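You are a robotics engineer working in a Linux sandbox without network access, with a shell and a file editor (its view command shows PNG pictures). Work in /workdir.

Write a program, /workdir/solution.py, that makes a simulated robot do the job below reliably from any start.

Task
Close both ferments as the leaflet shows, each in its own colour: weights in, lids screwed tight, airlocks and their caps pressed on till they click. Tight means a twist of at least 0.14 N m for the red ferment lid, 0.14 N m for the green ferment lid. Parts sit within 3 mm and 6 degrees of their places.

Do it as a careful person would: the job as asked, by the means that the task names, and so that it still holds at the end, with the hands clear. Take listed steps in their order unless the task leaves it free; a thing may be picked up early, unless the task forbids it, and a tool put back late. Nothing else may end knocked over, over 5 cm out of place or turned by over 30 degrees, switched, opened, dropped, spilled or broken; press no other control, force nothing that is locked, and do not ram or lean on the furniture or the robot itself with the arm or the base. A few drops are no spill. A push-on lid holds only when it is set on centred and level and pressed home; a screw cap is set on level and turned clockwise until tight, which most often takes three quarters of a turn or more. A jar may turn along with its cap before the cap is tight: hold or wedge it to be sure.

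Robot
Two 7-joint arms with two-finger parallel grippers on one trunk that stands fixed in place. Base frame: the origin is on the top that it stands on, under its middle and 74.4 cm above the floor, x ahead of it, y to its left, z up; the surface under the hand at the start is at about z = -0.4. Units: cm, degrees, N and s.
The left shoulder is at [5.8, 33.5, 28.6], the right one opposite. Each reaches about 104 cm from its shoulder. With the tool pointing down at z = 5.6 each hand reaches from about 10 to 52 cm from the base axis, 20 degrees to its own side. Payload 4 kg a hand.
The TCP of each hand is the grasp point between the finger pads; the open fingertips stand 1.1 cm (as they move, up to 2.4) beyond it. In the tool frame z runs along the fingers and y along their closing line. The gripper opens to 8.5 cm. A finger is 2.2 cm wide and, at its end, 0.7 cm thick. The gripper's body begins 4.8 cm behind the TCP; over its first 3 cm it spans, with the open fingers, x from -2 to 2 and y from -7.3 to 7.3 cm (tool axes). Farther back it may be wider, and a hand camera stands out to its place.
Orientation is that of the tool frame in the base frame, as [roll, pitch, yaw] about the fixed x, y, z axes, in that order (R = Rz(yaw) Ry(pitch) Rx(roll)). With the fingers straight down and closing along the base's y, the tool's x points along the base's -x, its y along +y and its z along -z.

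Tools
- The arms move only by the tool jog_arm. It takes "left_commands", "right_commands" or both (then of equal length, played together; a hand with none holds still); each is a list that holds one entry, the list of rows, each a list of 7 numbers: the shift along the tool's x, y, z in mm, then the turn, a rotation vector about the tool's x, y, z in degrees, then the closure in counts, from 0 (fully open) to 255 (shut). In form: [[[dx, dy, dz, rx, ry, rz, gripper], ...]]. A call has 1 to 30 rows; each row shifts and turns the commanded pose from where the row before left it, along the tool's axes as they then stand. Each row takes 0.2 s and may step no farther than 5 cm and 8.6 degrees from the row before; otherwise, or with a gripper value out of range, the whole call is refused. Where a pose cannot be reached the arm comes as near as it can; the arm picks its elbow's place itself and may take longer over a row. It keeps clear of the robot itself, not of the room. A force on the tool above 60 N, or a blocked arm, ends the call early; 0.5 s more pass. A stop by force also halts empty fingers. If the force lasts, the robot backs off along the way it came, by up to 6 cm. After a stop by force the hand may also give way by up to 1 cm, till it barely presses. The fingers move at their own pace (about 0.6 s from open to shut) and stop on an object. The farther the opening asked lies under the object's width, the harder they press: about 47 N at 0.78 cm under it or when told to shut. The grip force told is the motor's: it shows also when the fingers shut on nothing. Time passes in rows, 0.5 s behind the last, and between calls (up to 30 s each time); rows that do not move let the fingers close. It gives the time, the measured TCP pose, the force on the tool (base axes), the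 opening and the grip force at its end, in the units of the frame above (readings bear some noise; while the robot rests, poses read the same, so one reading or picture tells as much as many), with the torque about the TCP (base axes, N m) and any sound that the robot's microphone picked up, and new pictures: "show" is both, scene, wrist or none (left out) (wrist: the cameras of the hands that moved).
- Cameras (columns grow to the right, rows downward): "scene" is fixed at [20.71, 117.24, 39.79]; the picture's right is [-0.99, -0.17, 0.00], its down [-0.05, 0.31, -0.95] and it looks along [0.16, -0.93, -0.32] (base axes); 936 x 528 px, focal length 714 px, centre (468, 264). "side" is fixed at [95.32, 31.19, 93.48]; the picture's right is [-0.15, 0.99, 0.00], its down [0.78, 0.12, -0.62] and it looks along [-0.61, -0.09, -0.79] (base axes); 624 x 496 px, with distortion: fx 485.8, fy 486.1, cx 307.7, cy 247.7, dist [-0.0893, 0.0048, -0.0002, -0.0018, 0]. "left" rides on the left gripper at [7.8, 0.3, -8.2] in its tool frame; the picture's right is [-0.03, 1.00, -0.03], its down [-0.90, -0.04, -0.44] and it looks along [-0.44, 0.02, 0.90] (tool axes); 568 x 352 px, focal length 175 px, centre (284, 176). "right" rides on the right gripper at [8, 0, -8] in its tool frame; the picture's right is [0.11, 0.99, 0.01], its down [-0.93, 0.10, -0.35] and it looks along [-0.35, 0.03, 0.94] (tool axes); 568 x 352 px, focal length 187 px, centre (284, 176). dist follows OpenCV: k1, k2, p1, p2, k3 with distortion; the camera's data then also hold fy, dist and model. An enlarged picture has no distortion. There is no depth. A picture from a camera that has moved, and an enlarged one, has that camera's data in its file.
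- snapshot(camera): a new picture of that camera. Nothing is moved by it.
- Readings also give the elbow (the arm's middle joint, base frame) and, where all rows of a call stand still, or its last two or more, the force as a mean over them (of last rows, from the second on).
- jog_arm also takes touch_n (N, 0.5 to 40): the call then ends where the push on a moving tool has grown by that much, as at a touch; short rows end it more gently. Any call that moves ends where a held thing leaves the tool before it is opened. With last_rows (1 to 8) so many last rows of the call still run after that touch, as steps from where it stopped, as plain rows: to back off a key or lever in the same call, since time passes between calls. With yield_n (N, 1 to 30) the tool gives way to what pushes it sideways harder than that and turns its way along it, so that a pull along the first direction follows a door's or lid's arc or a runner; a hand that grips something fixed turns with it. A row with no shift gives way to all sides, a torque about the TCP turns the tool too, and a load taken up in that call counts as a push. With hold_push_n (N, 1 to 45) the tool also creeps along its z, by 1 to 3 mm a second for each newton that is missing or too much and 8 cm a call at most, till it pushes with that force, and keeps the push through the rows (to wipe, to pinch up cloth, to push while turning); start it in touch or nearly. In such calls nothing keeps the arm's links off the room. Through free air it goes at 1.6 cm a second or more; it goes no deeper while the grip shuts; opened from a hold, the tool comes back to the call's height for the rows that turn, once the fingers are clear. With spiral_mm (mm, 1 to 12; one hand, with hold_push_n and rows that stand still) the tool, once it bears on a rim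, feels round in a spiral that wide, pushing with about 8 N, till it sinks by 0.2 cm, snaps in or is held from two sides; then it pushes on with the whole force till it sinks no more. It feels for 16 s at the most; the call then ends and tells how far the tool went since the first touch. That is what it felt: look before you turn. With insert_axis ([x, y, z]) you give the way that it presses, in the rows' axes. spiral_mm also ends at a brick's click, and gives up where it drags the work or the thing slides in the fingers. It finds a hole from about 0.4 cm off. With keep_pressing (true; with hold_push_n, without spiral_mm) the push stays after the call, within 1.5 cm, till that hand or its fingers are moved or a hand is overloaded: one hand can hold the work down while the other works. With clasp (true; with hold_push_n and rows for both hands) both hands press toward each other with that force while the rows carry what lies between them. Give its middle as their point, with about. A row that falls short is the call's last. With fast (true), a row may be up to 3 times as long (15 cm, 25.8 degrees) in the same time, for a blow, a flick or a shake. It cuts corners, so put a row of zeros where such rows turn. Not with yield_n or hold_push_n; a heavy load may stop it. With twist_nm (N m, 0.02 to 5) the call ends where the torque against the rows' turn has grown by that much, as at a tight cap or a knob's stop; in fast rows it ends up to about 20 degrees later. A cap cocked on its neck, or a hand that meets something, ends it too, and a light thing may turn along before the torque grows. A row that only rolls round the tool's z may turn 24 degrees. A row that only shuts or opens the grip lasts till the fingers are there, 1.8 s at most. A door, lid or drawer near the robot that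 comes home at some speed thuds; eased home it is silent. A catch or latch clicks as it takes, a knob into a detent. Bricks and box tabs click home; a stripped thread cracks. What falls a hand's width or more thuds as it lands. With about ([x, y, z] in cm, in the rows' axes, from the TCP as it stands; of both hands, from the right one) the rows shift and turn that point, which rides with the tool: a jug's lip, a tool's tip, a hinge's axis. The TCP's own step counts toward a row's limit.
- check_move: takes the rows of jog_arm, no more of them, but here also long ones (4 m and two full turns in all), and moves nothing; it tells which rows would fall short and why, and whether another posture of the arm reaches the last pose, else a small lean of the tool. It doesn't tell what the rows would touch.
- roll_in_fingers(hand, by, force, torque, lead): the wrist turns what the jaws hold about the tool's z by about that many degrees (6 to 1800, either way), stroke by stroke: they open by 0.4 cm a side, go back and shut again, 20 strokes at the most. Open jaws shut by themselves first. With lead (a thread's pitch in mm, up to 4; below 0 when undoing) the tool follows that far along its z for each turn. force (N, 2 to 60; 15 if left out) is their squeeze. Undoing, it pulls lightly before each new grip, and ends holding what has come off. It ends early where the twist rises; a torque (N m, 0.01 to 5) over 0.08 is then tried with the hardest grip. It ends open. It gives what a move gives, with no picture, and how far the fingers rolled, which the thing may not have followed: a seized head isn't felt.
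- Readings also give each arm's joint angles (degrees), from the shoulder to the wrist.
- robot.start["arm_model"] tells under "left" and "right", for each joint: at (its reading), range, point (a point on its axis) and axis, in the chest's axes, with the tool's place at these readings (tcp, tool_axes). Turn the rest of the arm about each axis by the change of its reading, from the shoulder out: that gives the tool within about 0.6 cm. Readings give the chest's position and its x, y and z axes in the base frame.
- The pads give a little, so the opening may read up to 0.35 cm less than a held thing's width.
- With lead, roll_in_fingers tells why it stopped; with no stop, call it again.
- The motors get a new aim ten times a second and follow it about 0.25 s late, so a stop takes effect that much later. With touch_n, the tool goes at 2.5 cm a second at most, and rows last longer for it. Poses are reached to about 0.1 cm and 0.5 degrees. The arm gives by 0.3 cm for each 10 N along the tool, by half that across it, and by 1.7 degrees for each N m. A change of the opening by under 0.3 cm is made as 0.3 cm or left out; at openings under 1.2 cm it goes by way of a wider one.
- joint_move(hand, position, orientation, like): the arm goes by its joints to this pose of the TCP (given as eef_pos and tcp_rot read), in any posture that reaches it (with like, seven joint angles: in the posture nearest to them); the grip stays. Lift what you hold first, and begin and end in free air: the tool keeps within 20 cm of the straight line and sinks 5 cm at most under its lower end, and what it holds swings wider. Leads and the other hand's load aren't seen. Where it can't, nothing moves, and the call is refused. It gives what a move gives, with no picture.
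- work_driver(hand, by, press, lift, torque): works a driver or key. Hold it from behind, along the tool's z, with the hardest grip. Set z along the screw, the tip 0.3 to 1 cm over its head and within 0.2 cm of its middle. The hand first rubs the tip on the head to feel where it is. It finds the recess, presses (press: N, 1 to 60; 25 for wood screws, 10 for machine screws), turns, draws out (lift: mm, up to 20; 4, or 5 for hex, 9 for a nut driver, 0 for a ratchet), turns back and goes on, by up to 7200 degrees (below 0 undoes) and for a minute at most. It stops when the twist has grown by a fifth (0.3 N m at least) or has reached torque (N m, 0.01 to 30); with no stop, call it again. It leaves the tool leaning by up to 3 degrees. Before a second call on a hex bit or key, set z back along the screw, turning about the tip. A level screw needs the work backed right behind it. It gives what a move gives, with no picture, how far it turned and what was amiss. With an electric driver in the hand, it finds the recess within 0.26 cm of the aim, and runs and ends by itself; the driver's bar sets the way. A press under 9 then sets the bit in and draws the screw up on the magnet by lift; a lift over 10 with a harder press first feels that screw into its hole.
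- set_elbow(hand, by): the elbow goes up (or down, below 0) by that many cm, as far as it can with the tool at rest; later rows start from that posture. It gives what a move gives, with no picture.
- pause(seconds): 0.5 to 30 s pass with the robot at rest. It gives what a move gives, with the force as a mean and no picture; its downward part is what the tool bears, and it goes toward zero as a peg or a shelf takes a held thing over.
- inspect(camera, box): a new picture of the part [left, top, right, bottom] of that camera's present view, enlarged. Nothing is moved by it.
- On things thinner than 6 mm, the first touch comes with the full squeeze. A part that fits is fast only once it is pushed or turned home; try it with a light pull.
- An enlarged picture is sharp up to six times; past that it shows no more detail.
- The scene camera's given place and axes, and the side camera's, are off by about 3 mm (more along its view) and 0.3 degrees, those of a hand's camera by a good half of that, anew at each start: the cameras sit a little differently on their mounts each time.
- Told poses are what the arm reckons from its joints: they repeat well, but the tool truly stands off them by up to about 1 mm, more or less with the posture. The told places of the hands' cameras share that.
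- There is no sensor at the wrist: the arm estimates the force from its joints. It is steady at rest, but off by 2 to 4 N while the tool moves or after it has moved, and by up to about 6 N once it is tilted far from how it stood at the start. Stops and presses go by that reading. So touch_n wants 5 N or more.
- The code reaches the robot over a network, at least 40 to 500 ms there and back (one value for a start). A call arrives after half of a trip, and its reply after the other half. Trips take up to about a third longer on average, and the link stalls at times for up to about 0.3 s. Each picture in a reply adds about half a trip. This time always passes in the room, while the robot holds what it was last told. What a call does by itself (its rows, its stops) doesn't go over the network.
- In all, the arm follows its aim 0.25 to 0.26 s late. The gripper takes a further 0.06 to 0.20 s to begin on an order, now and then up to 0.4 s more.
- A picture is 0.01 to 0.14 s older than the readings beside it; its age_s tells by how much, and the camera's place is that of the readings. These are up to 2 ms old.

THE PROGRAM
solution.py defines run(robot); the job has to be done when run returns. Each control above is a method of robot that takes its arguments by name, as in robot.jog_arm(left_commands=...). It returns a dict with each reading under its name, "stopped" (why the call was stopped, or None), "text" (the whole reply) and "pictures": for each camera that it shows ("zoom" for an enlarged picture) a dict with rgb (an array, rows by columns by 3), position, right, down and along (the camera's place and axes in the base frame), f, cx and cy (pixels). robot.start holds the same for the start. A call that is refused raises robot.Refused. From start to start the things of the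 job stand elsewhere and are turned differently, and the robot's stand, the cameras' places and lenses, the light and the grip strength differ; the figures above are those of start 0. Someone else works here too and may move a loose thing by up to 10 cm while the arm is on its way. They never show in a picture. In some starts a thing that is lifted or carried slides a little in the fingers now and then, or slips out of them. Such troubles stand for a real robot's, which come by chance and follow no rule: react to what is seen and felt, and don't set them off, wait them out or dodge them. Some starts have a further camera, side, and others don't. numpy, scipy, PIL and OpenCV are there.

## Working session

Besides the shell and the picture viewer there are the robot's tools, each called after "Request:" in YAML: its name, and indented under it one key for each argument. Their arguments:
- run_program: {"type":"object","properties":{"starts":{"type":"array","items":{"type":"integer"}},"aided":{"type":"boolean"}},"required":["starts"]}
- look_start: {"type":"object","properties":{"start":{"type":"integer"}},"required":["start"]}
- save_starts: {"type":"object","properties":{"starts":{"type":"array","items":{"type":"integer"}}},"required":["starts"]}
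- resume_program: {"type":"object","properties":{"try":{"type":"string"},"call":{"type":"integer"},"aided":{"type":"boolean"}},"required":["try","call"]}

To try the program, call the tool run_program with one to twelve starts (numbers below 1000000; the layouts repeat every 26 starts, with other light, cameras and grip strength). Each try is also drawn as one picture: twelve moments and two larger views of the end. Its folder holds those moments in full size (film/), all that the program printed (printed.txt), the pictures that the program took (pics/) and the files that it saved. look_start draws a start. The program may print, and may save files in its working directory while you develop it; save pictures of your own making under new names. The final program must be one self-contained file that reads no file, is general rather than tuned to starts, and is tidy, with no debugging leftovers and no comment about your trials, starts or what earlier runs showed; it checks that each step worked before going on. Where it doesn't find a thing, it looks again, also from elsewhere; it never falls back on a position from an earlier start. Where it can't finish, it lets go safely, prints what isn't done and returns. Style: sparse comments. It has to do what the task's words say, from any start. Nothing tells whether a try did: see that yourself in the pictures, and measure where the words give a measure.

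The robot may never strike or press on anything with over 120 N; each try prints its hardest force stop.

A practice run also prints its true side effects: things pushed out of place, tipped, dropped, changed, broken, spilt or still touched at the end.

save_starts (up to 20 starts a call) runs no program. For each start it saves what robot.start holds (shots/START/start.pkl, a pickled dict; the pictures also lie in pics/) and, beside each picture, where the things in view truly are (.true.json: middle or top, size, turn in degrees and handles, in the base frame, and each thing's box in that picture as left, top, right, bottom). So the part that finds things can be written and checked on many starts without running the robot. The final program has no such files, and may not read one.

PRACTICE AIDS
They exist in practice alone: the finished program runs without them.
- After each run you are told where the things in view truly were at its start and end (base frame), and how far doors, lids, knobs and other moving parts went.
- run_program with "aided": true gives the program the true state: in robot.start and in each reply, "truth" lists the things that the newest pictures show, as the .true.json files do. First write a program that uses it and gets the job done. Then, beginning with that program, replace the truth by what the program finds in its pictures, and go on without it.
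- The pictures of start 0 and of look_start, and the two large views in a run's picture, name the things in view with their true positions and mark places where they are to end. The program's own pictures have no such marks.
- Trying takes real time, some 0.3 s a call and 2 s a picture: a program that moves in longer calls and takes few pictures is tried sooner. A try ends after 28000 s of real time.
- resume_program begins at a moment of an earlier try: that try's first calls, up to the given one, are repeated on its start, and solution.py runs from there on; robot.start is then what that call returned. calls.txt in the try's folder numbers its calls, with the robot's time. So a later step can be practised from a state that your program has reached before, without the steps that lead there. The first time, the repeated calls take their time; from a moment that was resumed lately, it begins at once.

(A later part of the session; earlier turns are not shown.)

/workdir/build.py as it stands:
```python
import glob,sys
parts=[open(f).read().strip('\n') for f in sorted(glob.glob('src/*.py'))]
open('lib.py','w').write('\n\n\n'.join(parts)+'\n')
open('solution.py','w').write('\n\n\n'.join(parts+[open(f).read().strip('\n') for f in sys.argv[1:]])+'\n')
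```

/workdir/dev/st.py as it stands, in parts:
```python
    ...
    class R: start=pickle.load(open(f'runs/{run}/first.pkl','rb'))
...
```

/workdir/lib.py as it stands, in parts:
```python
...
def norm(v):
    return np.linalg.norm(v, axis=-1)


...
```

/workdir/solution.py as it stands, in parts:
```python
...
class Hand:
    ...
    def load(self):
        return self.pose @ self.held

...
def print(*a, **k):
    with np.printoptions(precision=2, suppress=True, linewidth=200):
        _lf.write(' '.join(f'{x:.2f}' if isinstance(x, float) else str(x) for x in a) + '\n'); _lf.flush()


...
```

```bash
cd /workdir; for r in 064_start327 064_start326 064_start328; do echo "## $r"; grep -a '  W \|r ==\|seated' runs/$r/log.txt | sed 's/  */ /g' | cut -c1-190; done
```

```text
## 064_start327
[83 80s] 169r == red ferment's jar
 seated [115 150s] True m 0.72 [ 0.05 -0.01 -0.01]
[115 150s] 232r == green ferment's jar
 seated [152 212s] True m 0.64 [-0.09 0.1 0.03]
[152 212s] 298r == red ferment's weight
[173 241s] 330r == red ferment's weight
 W [221 323s] chilli jar [0.1 0. 7.8] r 0.10 tilt 0 jar [20.2 -4.8 6.8] 0 line_up/trim/line/follow/jog
 W [222 323s] chilli jar [ 0.1 -0.1 7.8] r 0.14 tilt 0 jar [20.2 -4.8 6.8] 0 line_up/trim/line/follow/jog
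 W [224 329s] chilli jar [ 0. -0.1 3.4] r 0.10 tilt 0 jar [20.2 -4.8 6.8] 0 lower_in/ease/line/follow/jog
 W [226 330s] chilli jar [ 0.1 -0.1 3.4] r 0.14 tilt 0 jar [20.2 -4.8 6.8] 0 lower_in/trim/line/follow/jog
 W [227 331s] chilli jar [ 0. -0.1 3.4] r 0.10 tilt 0 jar [20.2 -4.8 6.8] 0 lower_in/trim/line/follow/jog
 seated [234 339s] True m 0.79 [-0.01 -0.12 0.02]
[234 339s] 433r == green ferment's weight
 W [275 404s] gherkin jar [ 0.1 -0.1 7.7] r 0.14 tilt 1 jar [ 19.2 -16.1 6.8] 0 line_up/trim/line/follow/jog
 W [276 405s] gherkin jar [0. 0. 7.5] r 0.00 tilt 1 jar [ 19.2 -16.1 6.8] 0 line_up/trim/line/follow/jog
 W [277 406s] gherkin jar [0. 0. 7.6] r 0.00 tilt 1 jar [ 19.2 -16.1 6.8] 0 line_up/trim/line/follow/jog
 W [278 410s] gherkin jar [0. 0. 3.4] r 0.00 tilt 0 jar [ 19.2 -16.1 6.8] 0 lower_in/ease/line/follow/jog
 W [280 412s] gherkin jar [ 0. -0.1 3.5] r 0.10 tilt 0 jar [ 19.2 -16.1 6.8] 0 lower_in/trim/line/follow/jog
 W [281 414s] gherkin jar [0. 0. 3.5] r 0.00 tilt 0 jar [ 19.2 -16.1 6.8] 0 lower_in/trim/line/follow/jog
 W [282 415s] gherkin jar [ 0. -0.1 3.6] r 0.10 tilt 0 jar [ 19.2 -16.1 6.8] 0 lower_in/trim/line/follow/jog
 W [283 416s] gherkin jar [ 0. -0.1 3.4] r 0.10 tilt 0 jar [ 19.3 -16. 6.8] 0 lower_in/let_go/release/grip/jog
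 W [284 417s] gherkin jar [0. 0. 3.4] r 0.00 tilt 0 jar [ 19.3 -16.1 6.8] 0 lower_in/let_go/line/follow/jog
 seated [289 425s] True m 0.69 [-0.05 -0.01 0.02]
[289 425s] 541r == red ferment's lid
 W [326 478s] chilli jar [0. 0. 3.4] r 0.00 tilt 0 jar [20.3 -4.9 6.8] 0 wind/let_go/release/grip/jog
 W [342 501s] chilli jar [ 0. -0.1 3.4] r 0.10 tilt 0 jar [20.3 -4.7 6.8] 0 <module>/screw_on/wind/follow/jog
 W [343 503s] chilli jar [-0.1 0. 3.4] r 0.10 tilt 0 jar [20.3 -4.8 6.8] 0 wind/let_go/release/grip/jog
 W [364 527s] chilli jar [0. 0. 3.4] r 0.00 tilt 0 jar [20.1 -4.7 6.8] 0 <module>/screw_on/tighten/twist/jog
 W [366 530s] chilli jar [-0.1 -0.1 3.4] r 0.14 tilt 0 jar [20.1 -4.7 6.8] 0 <module>/screw_on/tighten/twist/jog
 W [367 531s] chilli jar [ 0. -0.1 3.4] r 0.10 tilt 0 jar [19.9 -4.8 6.8] 0 <module>/screw_on/tighten/twist/jog
 W [368 532s] chilli jar [-0.1 -0.1 3.4] r 0.14 tilt 0 jar [20. -4.8 6.8] 0 tighten/lift_off/line/follow/jog
[369 533s] 681r == green ferment's lid
 W [426 620s] gherkin jar [ 0. -0.1 3.4] r 0.10 tilt 0 jar [ 19.3 -16. 6.8] 0 <module>/screw_on/wind/follow/jog
 W [444 649s] gherkin jar [0. 0. 3.4] r 0.00 tilt 0 jar [ 19.3 -16. 6.8] 0 wind/let_go/release/grip/jog
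 W [463 673s] gherkin jar [ 0. -0.1 3.4] r 0.10 tilt 0 jar [ 19.3 -15.9 6.8] 0 bear_on/ease/line/follow/jog
 W [464 675s] gherkin jar [0. 0. 3.4] r 0.00 tilt 0 jar [ 19.3 -16. 6.8] 0 bear_on/ease/line/follow/jog
 W [466 678s] gherkin jar [-0.1 0. 3.4] r 0.10 tilt 0 jar [ 19.2 -15.8 6.8] 0 <module>/screw_on/tighten/twist/jog
 W [467 680s] gherkin jar [-0.1 -0.1 3.4] r 0.14 tilt 0 jar [ 19.2 -15.8 6.8] 0 <module>/screw_on/tighten/twist/jog
 W [468 681s] gherkin jar [0. 0. 3.4] r 0.00 tilt 0 jar [ 19.1 -15.9 6.8] 0 <module>/screw_on/tighten/twist/jog
[470 683s] 868r == red ferment's airlock
[497 722s] 917r == green ferment's airlock
[527 766s] 967r == red ferment's bell
 seated [563 819s] True m 0.65 [ 0.07 -0.04 0. ]
[563 819s] 1026r == green ferment's bell
 seated [599 875s] True m 0.63 [-0.07 -0.02 0. ]
[599 875s] 1084r == red ferment's cap
 W [647 961s] chilli jar [0. 0. 3.4] r 0.00 tilt 0 jar [20. -4.8 6.8] 0 _run_module_as_main/_run_code/<module>/press_on/jog
 W [648 962s] chilli jar [ 0. -0.1 3.4] r 0.10 tilt 1 jar [20. -4.7 6.8] 1 _run_module_as_main/_run_code/<module>/press_on/jog
 W [649 964s] chilli jar [-0.1 -0.1 3.4] r 0.14 tilt 0 jar [20. -4.8 6.8] 0 press_on/let_go/release/grip/jog
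[650 965s] 1184r == green ferment's cap
 W [680 1017s] gherkin jar [ 0. -0.1 3.4] r 0.10 tilt 0 jar [ 19.1 -15.9 6.8] 0 _run_module_as_main/_run_code/<module>/press_on/jog
 W [681 1018s] gherkin jar [0. 0. 3.4] r 0.00 tilt 0 jar [ 19.1 -15.9 6.8] 0 press_on/let_go/release/grip/jog
 seated [688 1026s] True m 0.84 [ 0.01 -0.18 0.01]
 seated [694 1034s] True m 0.82 [-0.04 -0.07 0.02]
## 064_start326
[86 84s] 168r == red ferment's jar
 seated [123 177s] True m 0.62 [0.2 0.04 0.01]
[123 177s] 247r == green ferment's jar
 seated [157 230s] True m 0.73 [ 0.07 -0.02 -0.01]
[157 230s] 302r == red ferment's weight
 W [199 301s] chilli jar [0.2 0.1 7.7] r 0.22 tilt 0 jar [17.6 13.6 7.1] 0 line_up/trim/line/follow/jog
 W [200 302s] chilli jar [0. 0. 7.7] r 0.00 tilt 0 jar [17.6 13.6 7.1] 0 line_up/trim/line/follow/jog
 W [201 303s] chilli jar [0.2 0.1 7.7] r 0.22 tilt 1 jar [17.6 13.6 7.1] 0 line_up/trim/line/follow/jog
 W [202 307s] chilli jar [0.2 0. 3.5] r 0.20 tilt 0 jar [17.6 13.6 7.1] 0 lower_in/ease/line/follow/jog
 W [203 309s] chilli jar [0.1 0. 3.5] r 0.10 tilt 0 jar [17.6 13.6 7.1] 0 lower_in/ease/line/follow/jog
 W [204 310s] chilli jar [0. 0.1 3.6] r 0.10 tilt 0 jar [17.6 13.6 7.1] 0 lower_in/trim/line/follow/jog
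 W [205 311s] chilli jar [0.2 0.1 3.5] r 0.22 tilt 0 jar [17.6 13.6 7.1] 0 lower_in/trim/line/follow/jog
 W [206 311s] chilli jar [0. 0.1 3.6] r 0.10 tilt 0 jar [17.6 13.6 7.1] 0 lower_in/trim/line/follow/jog
 W [207 313s] chilli jar [-0.1 0. 3.5] r 0.10 tilt 0 jar [17.7 13.6 7.1] 0 lower_in/let_go/release/grip/jog
 W [208 314s] chilli jar [0. 0. 3.5] r 0.00 tilt 0 jar [17.6 13.7 7.1] 0 lower_in/let_go/line/follow/jog
 seated [215 327s] True m 0.72 [-0.17 -0.01 0.02]
[215 327s] 404r == green ferment's weight
 W [238 363s] gherkin jar [ 0. -0.1 7.9] r 0.10 tilt 1 jar [24.6 4.9 7.1] 0 line_up/trim/line/follow/jog
 W [239 364s] gherkin jar [ 0.2 -0.1 7.7] r 0.22 tilt 0 jar [24.6 4.9 7.1] 0 line_up/trim/line/follow/jog
 W [240 365s] gherkin jar [ 0. -0.1 7.9] r 0.10 tilt 0 jar [24.6 4.9 7.1] 0 line_up/trim/line/follow/jog
 W [241 369s] gherkin jar [ 0. -0.1 3.5] r 0.10 tilt 0 jar [24.6 4.9 7.1] 0 lower_in/ease/line/follow/jog
 W [243 371s] gherkin jar [ 0.1 -0.1 3.5] r 0.14 tilt 0 jar [24.6 4.9 7.1] 0 lower_in/trim/line/follow/jog
 W [244 372s] gherkin jar [ 0. -0.1 3.6] r 0.10 tilt 0 jar [24.6 4.9 7.1] 0 lower_in/trim/line/follow/jog
 W [245 373s] gherkin jar [0.1 0. 3.5] r 0.10 tilt 0 jar [24.6 4.9 7.1] 0 lower_in/let_go/release/grip/jog
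 W [246 375s] gherkin jar [-0.1 -0.1 3.5] r 0.14 tilt 0 jar [24.7 4.8 7.1] 0 lower_in/let_go/line/follow/jog
 seated [251 380s] True m 0.77 [ 0.03 -0.09 0.01]
[251 380s] 454r == red ferment's lid
 W [316 491s] chilli jar [0. 0. 3.4] r 0.00 tilt 1 jar [17.7 13.7 7.2] 1 <module>/screw_on/wind/follow/jog
 W [316 491s] gherkin jar [ 0. -0.1 3.5] r 0.10 tilt 0 jar [24.7 4.8 7.1] 0 <module>/screw_on/wind/follow/jog
 W [317 492s] chilli jar [0. 0. 3.5] r 0.00 tilt 0 jar [17.5 13.7 7.1] 0 wind/let_go/release/grip/jog
 W [332 508s] chilli jar [-0.1 0. 3.5] r 0.10 tilt 0 jar [17.6 13.7 7.1] 0 <module>/screw_on/wind/grip/jog
 W [333 515s] chilli jar [0. 0.1 3.5] r 0.10 tilt 0 jar [17.6 13.7 7.1] 0 <module>/screw_on/wind/follow/jog
 W [334 516s] chilli jar [0. 0. 3.5] r 0.00 tilt 0 jar [17.6 13.7 7.1] 0 wind/let_go/release/grip/jog
 W [355 540s] chilli jar [-0.1 0. 3.5] r 0.10 tilt 0 jar [17.5 13.8 7.1] 0 <module>/screw_on/tighten/twist/jog
 W [356 541s] chilli jar [0. 0. 3.5] r 0.00 tilt 0 jar [17.4 13.8 7.1] 0 <module>/screw_on/tighten/twist/jog
 W [358 544s] chilli jar [-0.1 0. 3.5] r 0.10 tilt 0 jar [17.4 13.7 7.1] 0 <module>/screw_on/tighten/twist/jog
 W [358 544s] gherkin jar [-0.1 -0.1 3.5] r 0.14 tilt 0 jar [24.7 4.8 7.1] 0 <module>/screw_on/tighten/twist/jog
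 W [359 545s] chilli jar [-0.2 -0.1 3.5] r 0.22 tilt 0 jar [17.4 13.7 7.1] 0 tighten/lift_off/line/follow/jog
 W [359 545s] gherkin jar [ 0. -0.1 3.5] r 0.10 tilt 0 jar [24.7 4.8 7.1] 0 tighten/lift_off/line/follow/jog
[360 546s] 658r == green ferment's lid
 W [418 627s] gherkin jar [-0.1 0. 3.5] r 0.10 tilt 0 jar [24.7 4.9 7.1] 0 wind/let_go/release/grip/jog
 W [439 651s] gherkin jar [ 0. -0.1 3.5] r 0.10 tilt 0 jar [24.6 5.1 7.1] 0 <module>/screw_on/tighten/twist/jog
 W [440 652s] gherkin jar [-0.1 0. 3.5] r 0.10 tilt 0 jar [24.6 5. 7.1] 0 <module>/screw_on/tighten/twist/jog
 W [441 653s] gherkin jar [0. 0. 3.5] r 0.00 tilt 0 jar [24.5 5. 7.1] 0 <module>/screw_on/tighten/twist/jog
 W [442 655s] chilli jar [-0.2 0. 3.5] r 0.20 tilt 0 jar [17.4 13.7 7.1] 0 <module>/screw_on/tighten/twist/jog
 W [442 655s] gherkin jar [-0.1 0. 3.5] r 0.10 tilt 0 jar [24.4 5. 7.1] 0 <module>/screw_on/tighten/twist/jog
 W [443 656s] gherkin jar [-0.1 -0.1 3.5] r 0.14 tilt 0 jar [24.4 4.9 7.1] 0 tighten/lift_off/line/follow/jog
[444 657s] 801r == red ferment's airlock
[461 688s] 830r == red ferment's airlock
[492 756s] 904r == red ferment's airlock
[582 883s] 1067r == red ferment's airlock
 W [613 977s] chilli jar [-0.1 0. 3.5] r 0.10 tilt 0 jar [17.4 13.7 7.1] 0 press_on/ease/line/follow/jog
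 W [614 979s] chilli jar [-0.2 0. 3.5] r 0.20 tilt 0 jar [17.4 13.7 7.1] 0 _run_module_as_main/_run_code/<module>/press_on/jog
 W [615 981s] gherkin jar [-0.1 0. 3.5] r 0.10 tilt 0 jar [24.4 4.9 7.1] 0 _run_module_as_main/_run_code/<module>/press_on/jog
 W [627 1001s] chilli jar [-0.1 -0.1 3.5] r 0.14 tilt 0 jar [17.4 13.7 7.1] 0 _run_module_as_main/_run_code/<module>/press_on/jog
 W [627 1001s] gherkin jar [-0.1 -0.1 3.5] r 0.14 tilt 0 jar [24.4 4.9 7.1] 0 _run_module_as_main/_run_code/<module>/press_on/jog
 W [628 1002s] chilli jar [-0.2 -0.1 3.5] r 0.22 tilt 0 jar [17.4 13.7 7.1] 0 press_on/lift_off/line/follow/jog
[628 1002s] 1205r == green ferment's airlock
[654 1039s] 1250r == red ferment's bell
 seated [689 1090s] True m 0.65 [ 0.04 0.16 -0. ]
 W [696 1105s] chilli jar [-0.2 0. 3.5] r 0.20 tilt 0 jar [17.4 13.6 7.1] 0 <module>/centre/walk/follow/jog
 W [697 1107s] chilli jar [-0.2 -0.1 3.5] r 0.22 tilt 0 jar [17.4 13.7 7.1] 0 centre/walk/line/follow/jog
 W [698 1108s] chilli jar [-0.1 -0.1 3.5] r 0.14 tilt 0 jar [17.4 13.7 7.1] 0 walk/lift_off/line/follow/jog
 seated [704 1115s] True m 0.67 [ 0. -0.01 -0. ]
[704 1115s] 1330r == green ferment's bell
 seated [734 1152s] True m 0.71 [-0.01 0.02 -0. ]
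[809 1230s] 1469r == red ferment's cap
 W [838 1299s] chilli jar [-0.1 0. 3.5] r 0.10 tilt 0 jar [17.4 13.6 7.1] 0 _run_module_as_main/_run_code/<module>/press_on/jog
[840 1302s] 1550r == green ferment's cap
 W [863 1328s] gherkin jar [-0.1 0. 3.5] r 0.10 tilt 0 jar [24.4 4.9 7.1] 0 _run_module_as_main/_run_code/<module>/press_on/jog
 W [865 1332s] gherkin jar [-0.1 -0.1 3.5] r 0.14 tilt 0 jar [24.4 5. 7.1] 0 press_on/let_go/release/grip/jog
 seated [872 1340s] True m 0.84 [0.04 0.03 0.01]
 seated [878 1344s] True m 0.82 [-0.01 -0.04 0.02]
## 064_start328
[84 82s] 176r == red ferment's jar
 seated [115 150s] True m 0.69 [ 0.04 -0.23 -0.01]
[115 150s] 234r == green ferment's jar
 seated [144 192s] True m 0.67 [ 0.03 -0.04 -0.02]
[144 192s] 279r == red ferment's weight
 W [164 219s] chilli jar [-0.1 -0.2 7.9] r 0.22 tilt 1 jar [24.3 -6.5 6.6] 0 line_up/trim/line/follow/jog
 W [165 220s] chilli jar [ 0. -0.1 7.8] r 0.10 tilt 1 jar [24.3 -6.5 6.6] 0 line_up/trim/line/follow/jog
 W [166 221s] chilli jar [-0.1 -0.2 7.8] r 0.22 tilt 1 jar [24.3 -6.5 6.6] 0 line_up/trim/line/follow/jog
 W [167 225s] chilli jar [ 0. -0.1 3.4] r 0.10 tilt 0 jar [24.3 -6.5 6.6] 0 lower_in/ease/line/follow/jog
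 W [168 226s] chilli jar [ 0. -0.2 3.4] r 0.20 tilt 0 jar [24.3 -6.5 6.6] 0 lower_in/trim/line/follow/jog
 W [169 227s] chilli jar [ 0. -0.1 3.4] r 0.10 tilt 0 jar [24.3 -6.6 6.6] 0 lower_in/trim/line/follow/jog
 W [170 227s] chilli jar [-0.1 -0.2 3.5] r 0.22 tilt 1 jar [24.3 -6.5 6.6] 0 lower_in/trim/line/follow/jog
 W [171 228s] chilli jar [-0.1 -0.1 3.4] r 0.14 tilt 0 jar [24.3 -6.6 6.6] 0 lower_in/let_go/release/grip/jog
 W [172 230s] chilli jar [-0.1 -0.2 3.4] r 0.22 tilt 0 jar [24.2 -6.5 6.6] 0 lower_in/let_go/line/follow/jog
 seated [177 234s] True m 0.77 [-0.12 -0.08 0.02]
[177 234s] 326r == green ferment's weight
 W [198 264s] gherkin jar [-0.2 0. 7.7] r 0.20 tilt 0 jar [ 29.6 -16.3 6.6] 0 line_up/trim/line/follow/jog
 W [199 265s] gherkin jar [0. 0. 7.7] r 0.00 tilt 1 jar [ 29.6 -16.3 6.6] 0 line_up/trim/line/follow/jog
 W [201 271s] gherkin jar [0. 0. 3.4] r 0.00 tilt 0 jar [ 29.6 -16.3 6.6] 0 lower_in/ease/line/follow/jog
 W [203 272s] gherkin jar [-0.1 -0.1 3.4] r 0.14 tilt 0 jar [ 29.6 -16.3 6.6] 0 lower_in/trim/line/follow/jog
 W [204 273s] gherkin jar [-0.1 0. 3.4] r 0.10 tilt 0 jar [ 29.6 -16.3 6.6] 0 lower_in/trim/line/follow/jog
 W [205 274s] gherkin jar [-0.1 0. 3.5] r 0.10 tilt 1 jar [ 29.6 -16.3 6.6] 0 lower_in/trim/line/follow/jog
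 W [206 276s] gherkin jar [ 0. -0.1 3.4] r 0.10 tilt 0 jar [ 29.6 -16.2 6.6] 0 lower_in/let_go/release/grip/jog
 seated [212 282s] True m 0.79 [ 0.02 -0.11 0.01]
[212 282s] 374r == red ferment's lid
 W [275 376s] chilli jar [-0.1 -0.1 3.4] r 0.14 tilt 0 jar [24.3 -6.6 6.6] 0 wind/let_go/release/grip/jog
 W [289 397s] chilli jar [-0.1 -0.2 3.4] r 0.22 tilt 0 jar [24.3 -6.5 6.6] 0 <module>/screw_on/wind/follow/jog
 W [290 398s] chilli jar [-0.1 -0.1 3.4] r 0.14 tilt 0 jar [24.3 -6.5 6.6] 0 wind/let_go/release/grip/jog
 W [307 414s] chilli jar [-0.1 -0.2 3.4] r 0.22 tilt 0 jar [24.3 -6.5 6.6] 0 bear_on/ease/line/follow/jog
 W [309 417s] chilli jar [-0.1 -0.1 3.4] r 0.14 tilt 0 jar [24.4 -6.5 6.6] 0 <module>/screw_on/tighten/twist/jog
 W [311 420s] chilli jar [-0.1 -0.2 3.4] r 0.22 tilt 0 jar [24.4 -6.4 6.6] 0 <module>/screw_on/tighten/twist/jog
 W [312 421s] chilli jar [-0.1 -0.1 3.4] r 0.14 tilt 0 jar [24.4 -6.3 6.6] 0 <module>/screw_on/tighten/twist/jog
 W [313 422s] chilli jar [-0.2 -0.1 3.4] r 0.22 tilt 0 jar [24.4 -6.3 6.6] 0 tighten/lift_off/line/follow/jog
[314 424s] 539r == green ferment's lid
 W [355 480s] gherkin jar [ 0. -0.1 3.5] r 0.10 tilt 1 jar [ 29.7 -16.2 6.6] 1 <module>/screw_on/wind/grip/jog
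 W [357 488s] gherkin jar [-0.1 -0.1 3.4] r 0.14 tilt 0 jar [ 29.7 -16.1 6.6] 0 wind/let_go/release/grip/jog
 W [373 512s] gherkin jar [ 0. -0.1 3.4] r 0.10 tilt 0 jar [ 29.6 -16.1 6.6] 0 <module>/screw_on/wind/follow/jog
 W [374 514s] gherkin jar [0. 0. 3.4] r 0.00 tilt 0 jar [ 29.6 -16.2 6.6] 0 wind/let_go/release/grip/jog
 W [394 536s] gherkin jar [-0.1 0. 3.4] r 0.10 tilt 0 jar [ 29.6 -16.1 6.6] 0 <module>/screw_on/tighten/twist/jog
 W [395 538s] gherkin jar [0. 0. 3.4] r 0.00 tilt 0 jar [ 29.5 -16.1 6.6] 0 <module>/screw_on/tighten/twist/jog
 W [396 540s] gherkin jar [ 0. -0.1 3.4] r 0.10 tilt 0 jar [ 29.4 -16.1 6.6] 0 <module>/screw_on/tighten/twist/jog
 W [397 542s] chilli jar [-0.2 0. 3.4] r 0.20 tilt 0 jar [24.4 -6.3 6.6] 0 <module>/screw_on/tighten/twist/jog
 W [397 542s] gherkin jar [-0.1 0. 3.4] r 0.10 tilt 0 jar [ 29.4 -16.2 6.6] 0 <module>/screw_on/tighten/twist/jog
 W [400 546s] gherkin jar [-0.1 -0.1 3.4] r 0.14 tilt 0 jar [ 29.4 -16.1 6.6] 0 tighten/lift_off/line/follow/jog
[401 547s] 693r == red ferment's airlock
 W [431 596s] chilli jar [-0.2 -0.1 3.4] r 0.22 tilt 0 jar [24.4 -6.3 6.6] 0 _run_module_as_main/_run_code/<module>/press_on/jog
 W [432 598s] gherkin jar [-0.1 0. 3.4] r 0.10 tilt 0 jar [ 29.4 -16.2 6.6] 0 _run_module_as_main/_run_code/<module>/press_on/jog
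 W [441 613s] chilli jar [-0.1 0. 3.4] r 0.10 tilt 0 jar [24.4 -6.4 6.6] 0 _run_module_as_main/_run_code/<module>/press_on/jog
 W [442 614s] chilli jar [-0.1 -0.1 3.4] r 0.14 tilt 0 jar [24.4 -6.3 6.6] 0 press_on/lift_off/line/follow/jog
[442 614s] 782r == green ferment's airlock
 W [467 661s] gherkin jar [ 0. -0.1 3.4] r 0.10 tilt 0 jar [ 29.4 -16.1 6.6] 0 _run_module_as_main/_run_code/<module>/press_on/jog
 W [477 676s] gherkin jar [-0.1 0. 3.4] r 0.10 tilt 0 jar [ 29.5 -16.1 6.6] 0 _run_module_as_main/_run_code/<module>/press_on/jog
 W [478 677s] gherkin jar [0. 0. 3.4] r 0.00 tilt 0 jar [ 29.4 -16.1 6.6] 0 press_on/lift_off/line/follow/jog
[478 677s] 860r == red ferment's bell
 seated [512 726s] True m 0.69 [-0.02 -0. -0. ]
[512 726s] 913r == green ferment's bell
 seated [547 777s] True m 0.60 [ 0.17 -0.01 -0. ]
 W [555 795s] gherkin jar [ 0. -0.1 3.4] r 0.10 tilt 0 jar [ 29.4 -16.1 6.6] 0 walk/lift_off/line/follow/jog
 seated [560 800s] True m 0.66 [-0.06 -0.17 -0. ]
 seated [574 825s] True m 0.64 [-0.07 -0.09 -0. ]
[574 825s] 1022r == red ferment's cap
[623 906s] 1120r == green ferment's cap
 W [651 950s] gherkin jar [0. 0. 3.4] r 0.00 tilt 0 jar [ 29.4 -16.1 6.6] 0 _run_module_as_main/_run_code/<module>/press_on/jog
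 seated [659 957s] True m 0.79 [0.09 0.03 0.02]
 seated [665 962s] True m 0.84 [0.02 0.01 0.02]
```

```bash
cd /workdir && python3 build.py && md5sum solution.py && cat > tmp/t.py <<'EOF'
import pickle, sys, numpy as np
from scipy.spatial.transform import Rotation as R
np.set_printoptions(precision=2, suppress=True, linewidth=200)
def recs(fn):
    f=open(fn,'rb')
    while True:
        try: yield pickle.load(f)
        except EOFError: return
st={}
for n,(name,kw,r) in enumerate(recs(sys.argv[1])):
    if name=='jog_arm' and int(sys.argv[2])<=n<=int(sys.argv[3]):
        side='left' if 'left_commands' in kw else 'right'
        rows=np.array(kw[side+'_commands'][0])
        p=np.array(st[side+'_eef_pos']); Q=R.from_euler('xyz',st[side+'_tcp_rot'],degrees=True)
        p0=p.copy(); Q0=Q
        for row in rows:
            p=p+Q.apply(row[:3])/10; Q=Q*R.from_rotvec(row[3:6],degrees=True)
        p1=np.array(r[side+'_eef_pos']); Q1=R.from_euler('xyz',r[side+'_tcp_rot'],degrees=True)
        print(n,side[0],len(rows),[k for k in kw if 'comm' not in k],'cmd',p-p0,'got',p1-p0,'err',p1-p,'rot cmd',(Q*Q0.inv()).as_rotvec(degrees=True),'err',(Q1*Q.inv()).as_rotvec(degrees=True), r[side+'_gripper_width'])
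    st.update(r)
EOF
python3 tmp/t.py runs/064_start326/rec.pkl 190 250;  python3 tmp/t.py runs/064_start328/rec.pkl 150 210
```

```text
819ba3a19ad8e497b99d8d7594096e81  solution.py
190 l 5 ['touch_n'] cmd [ 0.04 -0.06 -2.05] got [ 0.08 -0.06 -2.14] err [ 0.04 -0.   -0.09] rot cmd [ 0.07 -0.35  0.3 ] err [-0.14 -0.    0.3 ] 3.6
191 l 1 [] cmd [0. 0. 0.] got [0.   0.   0.08] err [0.   0.   0.08] rot cmd [0. 0. 0.] err [ 0.   -0.14  0.  ] 1.4
192 l 5 [] cmd [ 0. -0.  5.] got [-0.03  0.06  5.03] err [-0.03  0.06  0.03] rot cmd [0. 0. 0.] err [-0.07  0.07 -0.  ] 1.4
193 l 6 [] cmd [-3.55 14.93 12.76] got [-3.56 14.86 12.75] err [-0.01 -0.07 -0.01] rot cmd [ 0.22  0.06 -5.93] err [ 0.04 -0.21  0.23] 1.4
195 l 3 [] cmd [ 6.03 10.07 -0.99] got [ 6.02 10.06 -0.98] err [-0.01 -0.01  0.01] rot cmd [-0.04  0.21 -0.23] err [ 0.35  0.04 -0.17] 1.4
197 l 2 [] cmd [ 0.4  -3.95 -1.51] got [ 0.35 -4.02 -1.5 ] err [-0.05 -0.07  0.01] rot cmd [-0.35 -0.04 -0.04] err [-0.23 -0.05  0.04] 1.4
199 l 2 [] cmd [ 0.02  0.09 -1.79] got [ 0.14  0.15 -1.74] err [0.12 0.06 0.05] rot cmd [0.18 0.18 0.  ] err [0.08 0.29 0.  ] 1.4
200 l 1 [] cmd [-0.12 -0.06 -0.05] got [-0.21 -0.14 -0.05] err [-0.09 -0.08 -0.  ] rot cmd [-0.08 -0.29 -0.  ] err [-0.26 -0.24  0.  ] 1.4
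201 l 1 [] cmd [0.09 0.08 0.  ] got [0.16 0.05 0.01] err [ 0.07 -0.03  0.01] rot cmd [ 0.26  0.24 -0.  ] err [ 0.47 -0.03 -0.  ] 1.4
202 l 19 ['touch_n'] cmd [-0.07  0.03 -4.48] got [-0.01  0.   -4.2 ] err [ 0.06 -0.03  0.28] rot cmd [-0.47  0.03  0.  ] err [ 0.    0.23 -0.1 ] 1.4
203 l 2 ['touch_n'] cmd [-0.06  0.03 -0.28] got [-0.02  0.    0.  ] err [ 0.04 -0.03  0.28] rot cmd [-0.   -0.23  0.1 ] err [ 0.05  0.01 -0.1 ] 1.4
204 l 1 [] cmd [-0.04  0.03  0.1 ] got [-0.11  0.04  0.1 ] err [-0.07  0.01  0.  ] rot cmd [-0.05 -0.01  0.1 ] err [-0.03 -0.05 -0.1 ] 1.4
205 l 1 [] cmd [ 0.07 -0.01 -0.  ] got [ 0.17  0.05 -0.03] err [ 0.1   0.06 -0.03] rot cmd [0.03 0.05 0.1 ] err [-0.01  0.09  0.  ] 1.4
206 l 1 [] cmd [-0.1  -0.06  0.03] got [-0.16 -0.05  0.07] err [-0.06  0.01  0.04] rot cmd [ 0.01 -0.09 -0.  ] err [ 0.05  0.01 -0.1 ] 1.4
207 l 1 [] cmd [0. 0. 0.] got [-0.01 -0.01  0.01] err [-0.01 -0.01  0.01] rot cmd [0. 0. 0.] err [-0.14  0.01  0.  ] 1.89
208 l 4 [] cmd [0.01 0.01 4.04] got [0.06 0.04 4.08] err [0.05 0.03 0.04] rot cmd [0. 0. 0.] err [-0.16 -0.13  0.1 ] 1.93
209 l 1 [] cmd [0. 0. 0.] got [ 0.01 -0.01 -0.03] err [ 0.01 -0.01 -0.03] rot cmd [-0.  0.  0.] err [0.08 0.06 0.  ] 8.5
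210 l 13 [] cmd [2.59 8.85 7.65] got [2.54 8.83 7.64] err [-0.05 -0.02 -0.01] rot cmd [  0.1   -0.23 -84.24] err [-0.21  0.22 -0.06] 8.5
213 l 13 [] cmd [-4.43 -6.22  0.01] got [-4.47 -6.25  0.06] err [-0.04 -0.03  0.05] rot cmd [ 0.22 -0.23 89.96] err [-0.07 -0.07 -0.06] 8.5
216 l 16 [] cmd [13.96 46.1  12.73] got [13.72 46.16 12.86] err [-0.24  0.06  0.13] rot cmd [ 0.11  0.19 98.32] err [ 0.07 -0.18 -0.02] 8.5
218 l 4 [] cmd [-11.67   9.67   1.84] got [-11.85   9.65   1.85] err [-0.18 -0.02  0.01] rot cmd [ 0.    0.01 19.89] err [-0.19 -0.27 -0.09] 8.5
219 r 15 [] cmd [  7.88  37.1  -20.75] got [  7.77  37.09 -20.71] err [-0.11 -0.01  0.04] rot cmd [  0.1   -1.73 102.86] err [-0.36 -0.24  0.13] 8.5
221 r 3 [] cmd [ 7.18  7.08 -6.03] got [ 7.17  6.96 -5.98] err [-0.01 -0.12  0.05] rot cmd [ 0.36  0.24 -0.13] err [ 0.2   0.19 -0.26] 8.5
223 r 1 [] cmd [0.02 0.3  0.12] got [0.02 0.37 0.11] err [ 0.    0.07 -0.01] rot cmd [-1.31  0.28  0.27] err [ 0.1  -0.17  0.33] 8.5
224 r 5 [] cmd [ 0.   -0.06 -5.99] got [ 0.01 -0.08 -6.07] err [ 0.01 -0.02 -0.08] rot cmd [-0.1   0.17 -0.3 ] err [ 0.12  0.19 -0.3 ] 3.57
225 r 1 [] cmd [-0.01  0.02  0.08] got [ 0.   -0.01  0.09] err [ 0.01 -0.03  0.01] rot cmd [-0.12 -0.19  0.3 ] err [-0.07 -0.27  0.2 ] 3.57
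226 r 1 [] cmd [-0.01  0.03 -0.01] got [0.05 0.11 0.03] err [0.06 0.08 0.04] rot cmd [ 0.07  0.27 -0.2 ] err [ 0.12  0.19 -0.3 ] 3.57
228 r 5 ['touch_n'] cmd [-0.06 -0.08 -2.04] got [-0.17 -0.13 -2.15] err [-0.11 -0.05 -0.11] rot cmd [-0.12 -0.19  0.3 ] err [-0.   0.   0.3] 3.57
229 r 1 [] cmd [0. 0. 0.] got [ 0.04 -0.02  0.15] err [ 0.04 -0.02  0.15] rot cmd [0. 0. 0.] err [-0.04 -0.14 -0.  ] 1.4
230 r 5 [] cmd [0. 0. 5.] got [-0.01  0.1   4.95] err [-0.01  0.1  -0.05] rot cmd [0. 0. 0.] err [ 0.   0.  -0.1] 1.4
231 r 12 [] cmd [-14.39  38.44  11.79] got [-14.27  38.46  11.73] err [ 0.12  0.02 -0.06] rot cmd [-0.01  0.14 39.18] err [-0.37  0.46  0.12] 1.4
234 r 3 [] cmd [  5.87 -10.04  -0.94] got [  5.88 -10.09  -1.01] err [ 0.01 -0.05 -0.07] rot cmd [ 0.66 -0.25 -0.12] err [ 0.31 -0.01  0.12] 1.4
236 r 2 [] cmd [ 0.07  4.   -1.46] got [ 0.09  4.06 -1.52] err [ 0.02  0.06 -0.06] rot cmd [-0.31  0.01 -0.03] err [-0.07  0.13  0.03] 1.4
238 r 2 [] cmd [-0.03 -0.05 -1.71] got [-0.07 -0.08 -1.59] err [-0.04 -0.03  0.12] rot cmd [ 0.33 -0.23 -0.  ] err [0.17 0.15 0.  ] 1.4
239 r 1 [] cmd [ 0.04  0.03 -0.12] got [ 0.15  0.02 -0.24] err [ 0.11 -0.01 -0.12] rot cmd [-0.17 -0.15 -0.  ] err [ 0.08  0.19 -0.1 ] 1.4
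240 r 1 [] cmd [-0.11  0.01  0.12] got [-0.16  0.01  0.19] err [-0.05 -0.    0.07] rot cmd [-0.08 -0.19  0.1 ] err [-0.1  -0.28 -0.  ] 1.4
241 r 19 ['touch_n'] cmd [ 0.05  0.   -4.54] got [ 0.04  0.06 -4.43] err [-0.01  0.06  0.11] rot cmd [0.1  0.28 0.  ] err [ 0.04  0.09 -0.1 ] 1.4
242 r 1 [] cmd [ 0.01 -0.06  0.1 ] got [-0.06 -0.08  0.  ] err [-0.07 -0.02 -0.1 ] rot cmd [-0.04 -0.09  0.1 ] err [0.14 0.06 0.  ] 1.4
243 r 1 [] cmd [0.07 0.02 0.1 ] got [0.14 0.02 0.04] err [ 0.07 -0.   -0.06] rot cmd [-0.14 -0.06 -0.  ] err [-0.06 -0.19 -0.1 ] 1.4
244 r 1 [] cmd [-0.07  0.    0.06] got [-0.07  0.03  0.07] err [-0.    0.03  0.01] rot cmd [0.06 0.19 0.1 ] err [ 0.08  0.19 -0.1 ] 1.4
245 r 1 [] cmd [0. 0. 0.] got [0.   0.02 0.02] err [0.   0.02 0.02] rot cmd [0. 0. 0.] err [0. 0. 0.] 1.89
246 r 4 [] cmd [ 0.01 -0.02  3.99] got [ 0.   -0.07  3.97] err [-0.01 -0.05 -0.02] rot cmd [0. 0. 0.] err [0. 0. 0.] 1.96
247 r 1 [] cmd [0. 0. 0.] got [ 0.    0.01 -0.02] err [ 0.    0.01 -0.02] rot cmd [0. 0. 0.] err [0. 0. 0.] 8.5
248 r 4 [] cmd [ -5.4  -10.33   7.91] got [ -5.36 -10.41   8.01] err [ 0.04 -0.08  0.1 ] rot cmd [ -0.36  -0.   -24.43] err [ 0.07 -0.07  0.03] 8.5
250 r 7 [] cmd [ 5.39  7.83 -0.1 ] got [ 5.42  7.96 -0.16] err [ 0.03  0.13 -0.06] rot cmd [-0.09  0.04 44.97] err [-0.4   0.19  0.32] 8.5
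150 r 6 [] cmd [ 0.13  0.08 -6.1 ] got [ 0.08  0.13 -6.15] err [-0.05  0.05 -0.05] rot cmd [-0.09 -0.05 -0.3 ] err [-0.05  0.09 -0.2 ] 3.56
151 r 1 [] cmd [ 0.05 -0.05  0.05] got [ 0.07 -0.07 -0.08] err [ 0.02 -0.02 -0.13] rot cmd [ 0.05 -0.09  0.2 ] err [ 0.09  0.05 -0.2 ] 3.56
152 r 1 [] cmd [-0.02  0.02  0.13] got [-0.06  0.03  0.2 ] err [-0.04  0.01  0.07] rot cmd [-0.09 -0.05  0.2 ] err [0.09 0.05 0.3 ] 3.56
154 r 5 ['touch_n'] cmd [ 0.04 -0.01 -2.07] got [ 0.09 -0.05 -2.12] err [ 0.05 -0.04 -0.05] rot cmd [-0.09 -0.05 -0.3 ] err [-0.38 -0.34 -0.2 ] 3.56
155 r 1 [] cmd [0. 0. 0.] got [0.   0.01 0.04] err [0.   0.01 0.04] rot cmd [-0. -0.  0.] err [0.04 0.14 0.1 ] 1.37
156 r 5 [] cmd [0. 0. 5.] got [-0.06 -0.02  5.02] err [-0.06 -0.02  0.02] rot cmd [0. 0. 0.] err [ 0.05 -0.09 -0.  ] 1.37
157 r 9 [] cmd [  9.4  -29.96  11.71] got [  9.49 -30.02  11.6 ] err [ 0.09 -0.06 -0.11] rot cmd [ 0.27  0.32 13.22] err [ 0.21  0.06 -0.02] 1.37
159 r 3 [] cmd [-10.11   6.06  -0.89] got [-9.97  6.08 -0.93] err [ 0.14  0.02 -0.04] rot cmd [-0.21 -0.06  0.02] err [ 0.14  0.13 -0.02] 1.37
162 r 2 [] cmd [ 3.85 -0.28 -1.46] got [ 3.84 -0.26 -1.55] err [-0.01  0.02 -0.09] rot cmd [-0.13 -0.13  0.02] err [ 0.21  0.2  -0.02] 1.37
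164 r 2 [] cmd [ 0.03 -0.02 -1.7 ] got [ 0.   -0.08 -1.61] err [-0.03 -0.06  0.09] rot cmd [-0.07 -0.45 -0.  ] err [-0.3  -0.03 -0.  ] 1.37
165 r 1 [] cmd [ 0.03  0.06 -0.09] got [ 0.02  0.11 -0.08] err [-0.01  0.05  0.01] rot cmd [0.3  0.03 0.  ] err [ 0.11 -0.33  0.1 ] 1.37
166 r 1 [] cmd [ 0.01 -0.05 -0.01] got [-0.02 -0.1   0.  ] err [-0.03 -0.05  0.01] rot cmd [-0.11  0.33 -0.1 ] err [-0.01  0.38  0.1 ] 1.37
167 r 19 ['touch_n'] cmd [ 0.03  0.05 -4.48] got [ 0.01  0.13 -4.37] err [-0.02  0.08  0.11] rot cmd [ 0.01 -0.38 -0.1 ] err [-0.1  -0.25 -0.4 ] 1.37
168 r 1 [] cmd [ 0.02 -0.08  0.1 ] got [ 0.07 -0.1   0.02] err [ 0.05 -0.02 -0.08] rot cmd [0.1  0.25 0.4 ] err [0.2  0.02 0.2 ] 1.37
169 r 1 [] cmd [-0.05  0.02  0.08] got [-0.01  0.    0.  ] err [ 0.04 -0.02 -0.08] rot cmd [-0.2  -0.02 -0.2 ] err [ 0.26 -0.05  0.2 ] 1.37
170 r 1 [] cmd [-0.04  0.02  0.08] got [-0.13 -0.01  0.  ] err [-0.09 -0.03 -0.08] rot cmd [-0.26  0.05 -0.2 ] err [-0.22  0.18 -0.3 ] 1.37
171 r 1 [] cmd [0. 0. 0.] got [-0.02  0.01  0.  ] err [-0.02  0.01  0.  ] rot cmd [0. 0. 0.] err [ 0.  0. -0.] 1.91
172 r 4 [] cmd [-0.    0.01  4.06] got [ 0.02 -0.02  4.09] err [ 0.02 -0.03  0.03] rot cmd [0. 0. 0.] err [ 0.14 -0.01  0.  ] 1.94
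173 r 1 [] cmd [0. 0. 0.] got [ 0.01  0.   -0.03] err [ 0.01  0.   -0.03] rot cmd [0. 0. 0.] err [-0.07  0.07 -0.  ] 8.53
174 r 4 [] cmd [-9.   -8.51  8.32] got [-9.05 -8.47  8.38] err [-0.05  0.04  0.06] rot cmd [0.   0.   2.22] err [-0.   -0.14 -0.02] 8.53
176 r 3 [] cmd [ 7.12  7.03 -0.06] got [ 7.2   7.04 -0.12] err [ 0.08  0.01 -0.06] rot cmd [0.   0.14 0.02] err [-0.35  0.21 -0.12] 8.53
178 r 11 [] cmd [  2.03 -35.8   -6.48] got [  2.23 -35.82  -6.53] err [ 0.2  -0.02 -0.05] rot cmd [  0.84  -0.47 -74.88] err [-0.1  -0.13  0.28] 8.53
181 r 3 [] cmd [ 6.85 -7.06 -5.96] got [ 6.86 -7.07 -5.99] err [ 0.01 -0.01 -0.03] rot cmd [ 0.05  0.05 -0.18] err [0.18 0.16 0.18] 8.53
183 r 3 [] cmd [0.03 0.07 0.19] got [0.05 0.06 0.23] err [ 0.02 -0.01  0.04] rot cmd [-0.68  0.17 14.82] err [ 0.02 -0.31 -0.12] 8.53
184 r 6 [] cmd [-0.03  0.01 -6.04] got [-0.12  0.06 -6.12] err [-0.09  0.05 -0.08] rot cmd [-0.02  0.32  0.1 ] err [-0.22 -0.04 -0.2 ] 3.56
185 r 1 [] cmd [ 0.09 -0.05  0.08] got [ 0.13 -0.05  0.19] err [0.04 0.   0.11] rot cmd [0.22 0.04 0.2 ] err [-0.22 -0.05  0.3 ] 3.56
186 r 1 [] cmd [-0.04 -0.   -0.11] got [ 0.01 -0.02 -0.15] err [ 0.05 -0.02 -0.04] rot cmd [ 0.22  0.05 -0.3 ] err [0.08 0.29 0.3 ] 3.56
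188 r 4 ['touch_n'] cmd [-0.05  0.02 -1.96] got [-0.07  0.02 -2.  ] err [-0.02  0.   -0.04] rot cmd [-0.08 -0.29 -0.3 ] err [ 0.24 -0.27 -0.2 ] 3.56
189 r 1 [] cmd [0. 0. 0.] got [0.   0.   0.02] err [0.   0.   0.02] rot cmd [ 0.  0. -0.] err [-0.03 -0.1   0.  ] 1.4
190 r 5 [] cmd [-0. -0.  5.] got [ 0.01 -0.01  5.06] err [ 0.01 -0.01  0.06] rot cmd [0. 0. 0.] err [-0.   0.  -0.1] 1.4
191 r 14 [] cmd [-2.04 44.66 16.6 ] got [-1.89 44.66 16.42] err [ 0.15  0.   -0.18] rot cmd [-0.37  0.23 58.42] err [-0.29  0.15 -0.02] 1.4
194 r 4 [] cmd [ -3.   -12.75  -5.82] got [ -2.98 -12.61  -5.79] err [0.02 0.14 0.03] rot cmd [ 0.29 -0.15  0.02] err [-0.    0.14  0.08] 1.4
196 r 2 [] cmd [ 2.87  2.66 -1.55] got [ 2.87  2.63 -1.61] err [ 0.   -0.03 -0.06] rot cmd [ 0.   -0.14  0.02] err [-0.01 -0.   -0.02] 1.4
198 r 2 [] cmd [-0.    0.02 -1.72] got [-0.08  0.01 -1.69] err [-0.08 -0.01  0.03] rot cmd [-0.14  0.21  0.  ] err [ 0.14 -0.21 -0.  ] 1.4
199 r 1 [] cmd [ 0.08  0.01 -0.03] got [ 0.14  0.05 -0.01] err [0.06 0.04 0.02] rot cmd [-0.14  0.21  0.  ] err [-0.21  0.01  0.  ] 1.4
200 r 1 [] cmd [-0.06 -0.04 -0.02] got [-0.01 -0.01 -0.02] err [ 0.05  0.03 -0.  ] rot cmd [ 0.21 -0.01 -0.  ] err [-0.21  0.01  0.  ] 1.4
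201 r 19 ['touch_n'] cmd [-0.05 -0.03 -4.47] got [ 0.01  0.   -4.27] err [0.06 0.03 0.2 ] rot cmd [ 0.21 -0.01 -0.  ] err [ 0.21 -0.14 -0.  ] 1.4
202 r 1 ['touch_n'] cmd [-0.06 -0.03 -0.2 ] got [-0.02  0.01  0.  ] err [0.04 0.04 0.2 ] rot cmd [-0.21  0.14  0.  ] err [ 0.14 -0.07 -0.  ] 1.4
203 r 1 [] cmd [-0.04 -0.04  0.1 ] got [-0.09 -0.12  0.  ] err [-0.05 -0.08 -0.1 ] rot cmd [-0.14  0.07  0.  ] err [ 0.08  0.28 -0.1 ] 1.4
204 r 1 [] cmd [0.05 0.08 0.1 ] got [-0.02  0.1  -0.01] err [-0.07  0.02 -0.11] rot cmd [-0.08 -0.28  0.1 ] err [-0.06  0.29 -0.1 ] 1.4
205 r 1 [] cmd [ 0.07 -0.02  0.11] got [0.02 0.   0.11] err [-0.05  0.02  0.  ] rot cmd [ 0.06 -0.29  0.1 ] err [ 0.13 -0.49 -0.  ] 1.4
206 r 1 [] cmd [0. 0. 0.] got [ 0.05 -0.05  0.  ] err [ 0.05 -0.05  0.  ] rot cmd [-0.  0.  0.] err [0. 0. 0.] 1.94
207 r 4 [] cmd [-0.02  0.    4.05] got [ 0.   -0.01  4.09] err [ 0.02 -0.01  0.04] rot cmd [-0.  0.  0.] err [0. 0. 0.] 2.05
208 r 1 [] cmd [0. 0. 0.] got [ 0.01  0.   -0.03] err [ 0.01  0.   -0.03] rot cmd [-0.  0.  0.] err [0. 0. 0.] 8.53
209 r 4 [] cmd [-9.04 -8.47  8.15] got [-9.05 -8.45  8.22] err [-0.01  0.02  0.07] rot cmd [0.01 0.28 1.82] err [-0.07  0.07 -0.12] 8.53
```

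```bash
cd /workdir && ls -d runs/*/rec.pkl | awk -F/ '{print $2}' | tr '\n' ' '; cat > tmp/t.py <<'EOF'
import pickle, sys, glob, numpy as np
from scipy.spatial.transform import Rotation as R
np.set_printoptions(precision=3, suppress=True, linewidth=200)
def recs(fn):
    f=open(fn,'rb')
    while True:
        try: yield pickle.load(f)
        except Exception: return
D=[]
for fn in sorted(glob.glob('runs/0[56]*/rec.pkl'))[-14:]:
  st={}
  for n,(name,kw,r) in enumerate(recs(fn)):
    if name=='jog_arm' and len(kw)==1 and 'refused' not in r:
        side='left' if 'left_commands' in kw else 'right'
        rows=np.array(kw[side+'_commands'][0])
        if len(rows)==1 and 0<np.linalg.norm(rows[0,:3])<2.5:
            p0=np.array(st[side+'_eef_pos']); Q=R.from_euler('xyz',st[side+'_tcp_rot'],degrees=True)
            p1=np.array(r[side+'_eef_pos']); Q1=R.from_euler('xyz',r[side+'_tcp_rot'],degrees=True)
            D.append(np.r_[Q.apply(rows[0,:3])/10,Q.apply(rows[0,3:6]),p1-p0,(Q1*Q.inv()).as_rotvec(degrees=True)])
    st.update(r)
D=np.array(D); print(len(D))
c,g=D[:,:6],D[:,6:]
print('rms cmd',np.sqrt((c**2).mean(0)),'err',np.sqrt(((g-c)**2).mean(0)))
A=np.linalg.lstsq(c,g,rcond=None)[0]; print(A); print('res',np.sqrt(((g-c@A)**2).mean(0)))
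for lo,hi in [(0,.02),(.02,.04),(.04,.06),(.06,.09),(.09,.13),(.13,.25)]:
    m=(abs(c[:,:2])>=lo)&(abs(c[:,:2])<hi); v=(g[:,:2]*np.sign(c[:,:2]))[m]; print(lo,hi,m.sum(),abs(c[:,:2])[m].mean().round(3),v.mean().round(3),v.std().round(3))
EOF
python3 tmp/t.py
```

```text
010_start10 010_start14 010_start15 010_start18 010_start33 010_start37 011_start0 011_start10 013_start10 013_start13 014_start10 015_start10 016_start10 017_start0 017_start16 017_start17 018_start1 018_start16 018_start17 019_start19 019_start3 019_start8 020_start2 020_start4 020_start5 020_start7 020_start8 020_start9 021_start8 022_start11 022_start12 022_start13 022_start14 022_start15 022_start6 022_start9 023_start0 023_start10 023_start11 023_start18 023_start19 023_start3 023_start53 023_start60 024_start3 026_start22 026_start23 026_start24 029_start23 030_start22 030_start23 030_start24 030_start48 030_start49 030_start50 031_start50 036_start117 037_start117 038_start117 040_start203 040_start205 044_start205 047_start230 048_start256 048_start257 058_start205 058_start303 058_start308 058_start60 064_start326 064_start327 064_start328 588
rms cmd [0.055 0.053 0.06  0.202 0.212 0.163] err [0.045 0.045 0.05  0.195 0.193 0.162]
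[[ 1.32   0.021 -0.009 -0.083 -0.166  0.039]
 [ 0.03   1.318 -0.025  0.07  -0.006 -0.053]
 [-0.011 -0.026  1.197  0.002 -0.066  0.142]
 [-0.011 -0.006  0.001  1.319  0.028 -0.01 ]
 [ 0.011 -0.011 -0.     0.008  1.317 -0.047]
 [ 0.007 -0.    -0.003 -0.051 -0.058  1.279]]
res [0.042 0.042 0.048 0.184 0.181 0.155]
0 0.02 336 0.01 0.011 0.041
0.02 0.04 306 0.03 0.036 0.041
0.04 0.06 231 0.05 0.068 0.042
0.06 0.09 207 0.072 0.103 0.044
0.09 0.13 69 0.105 0.141 0.048
0.13 0.25 27 0.152 0.177 0.044
```

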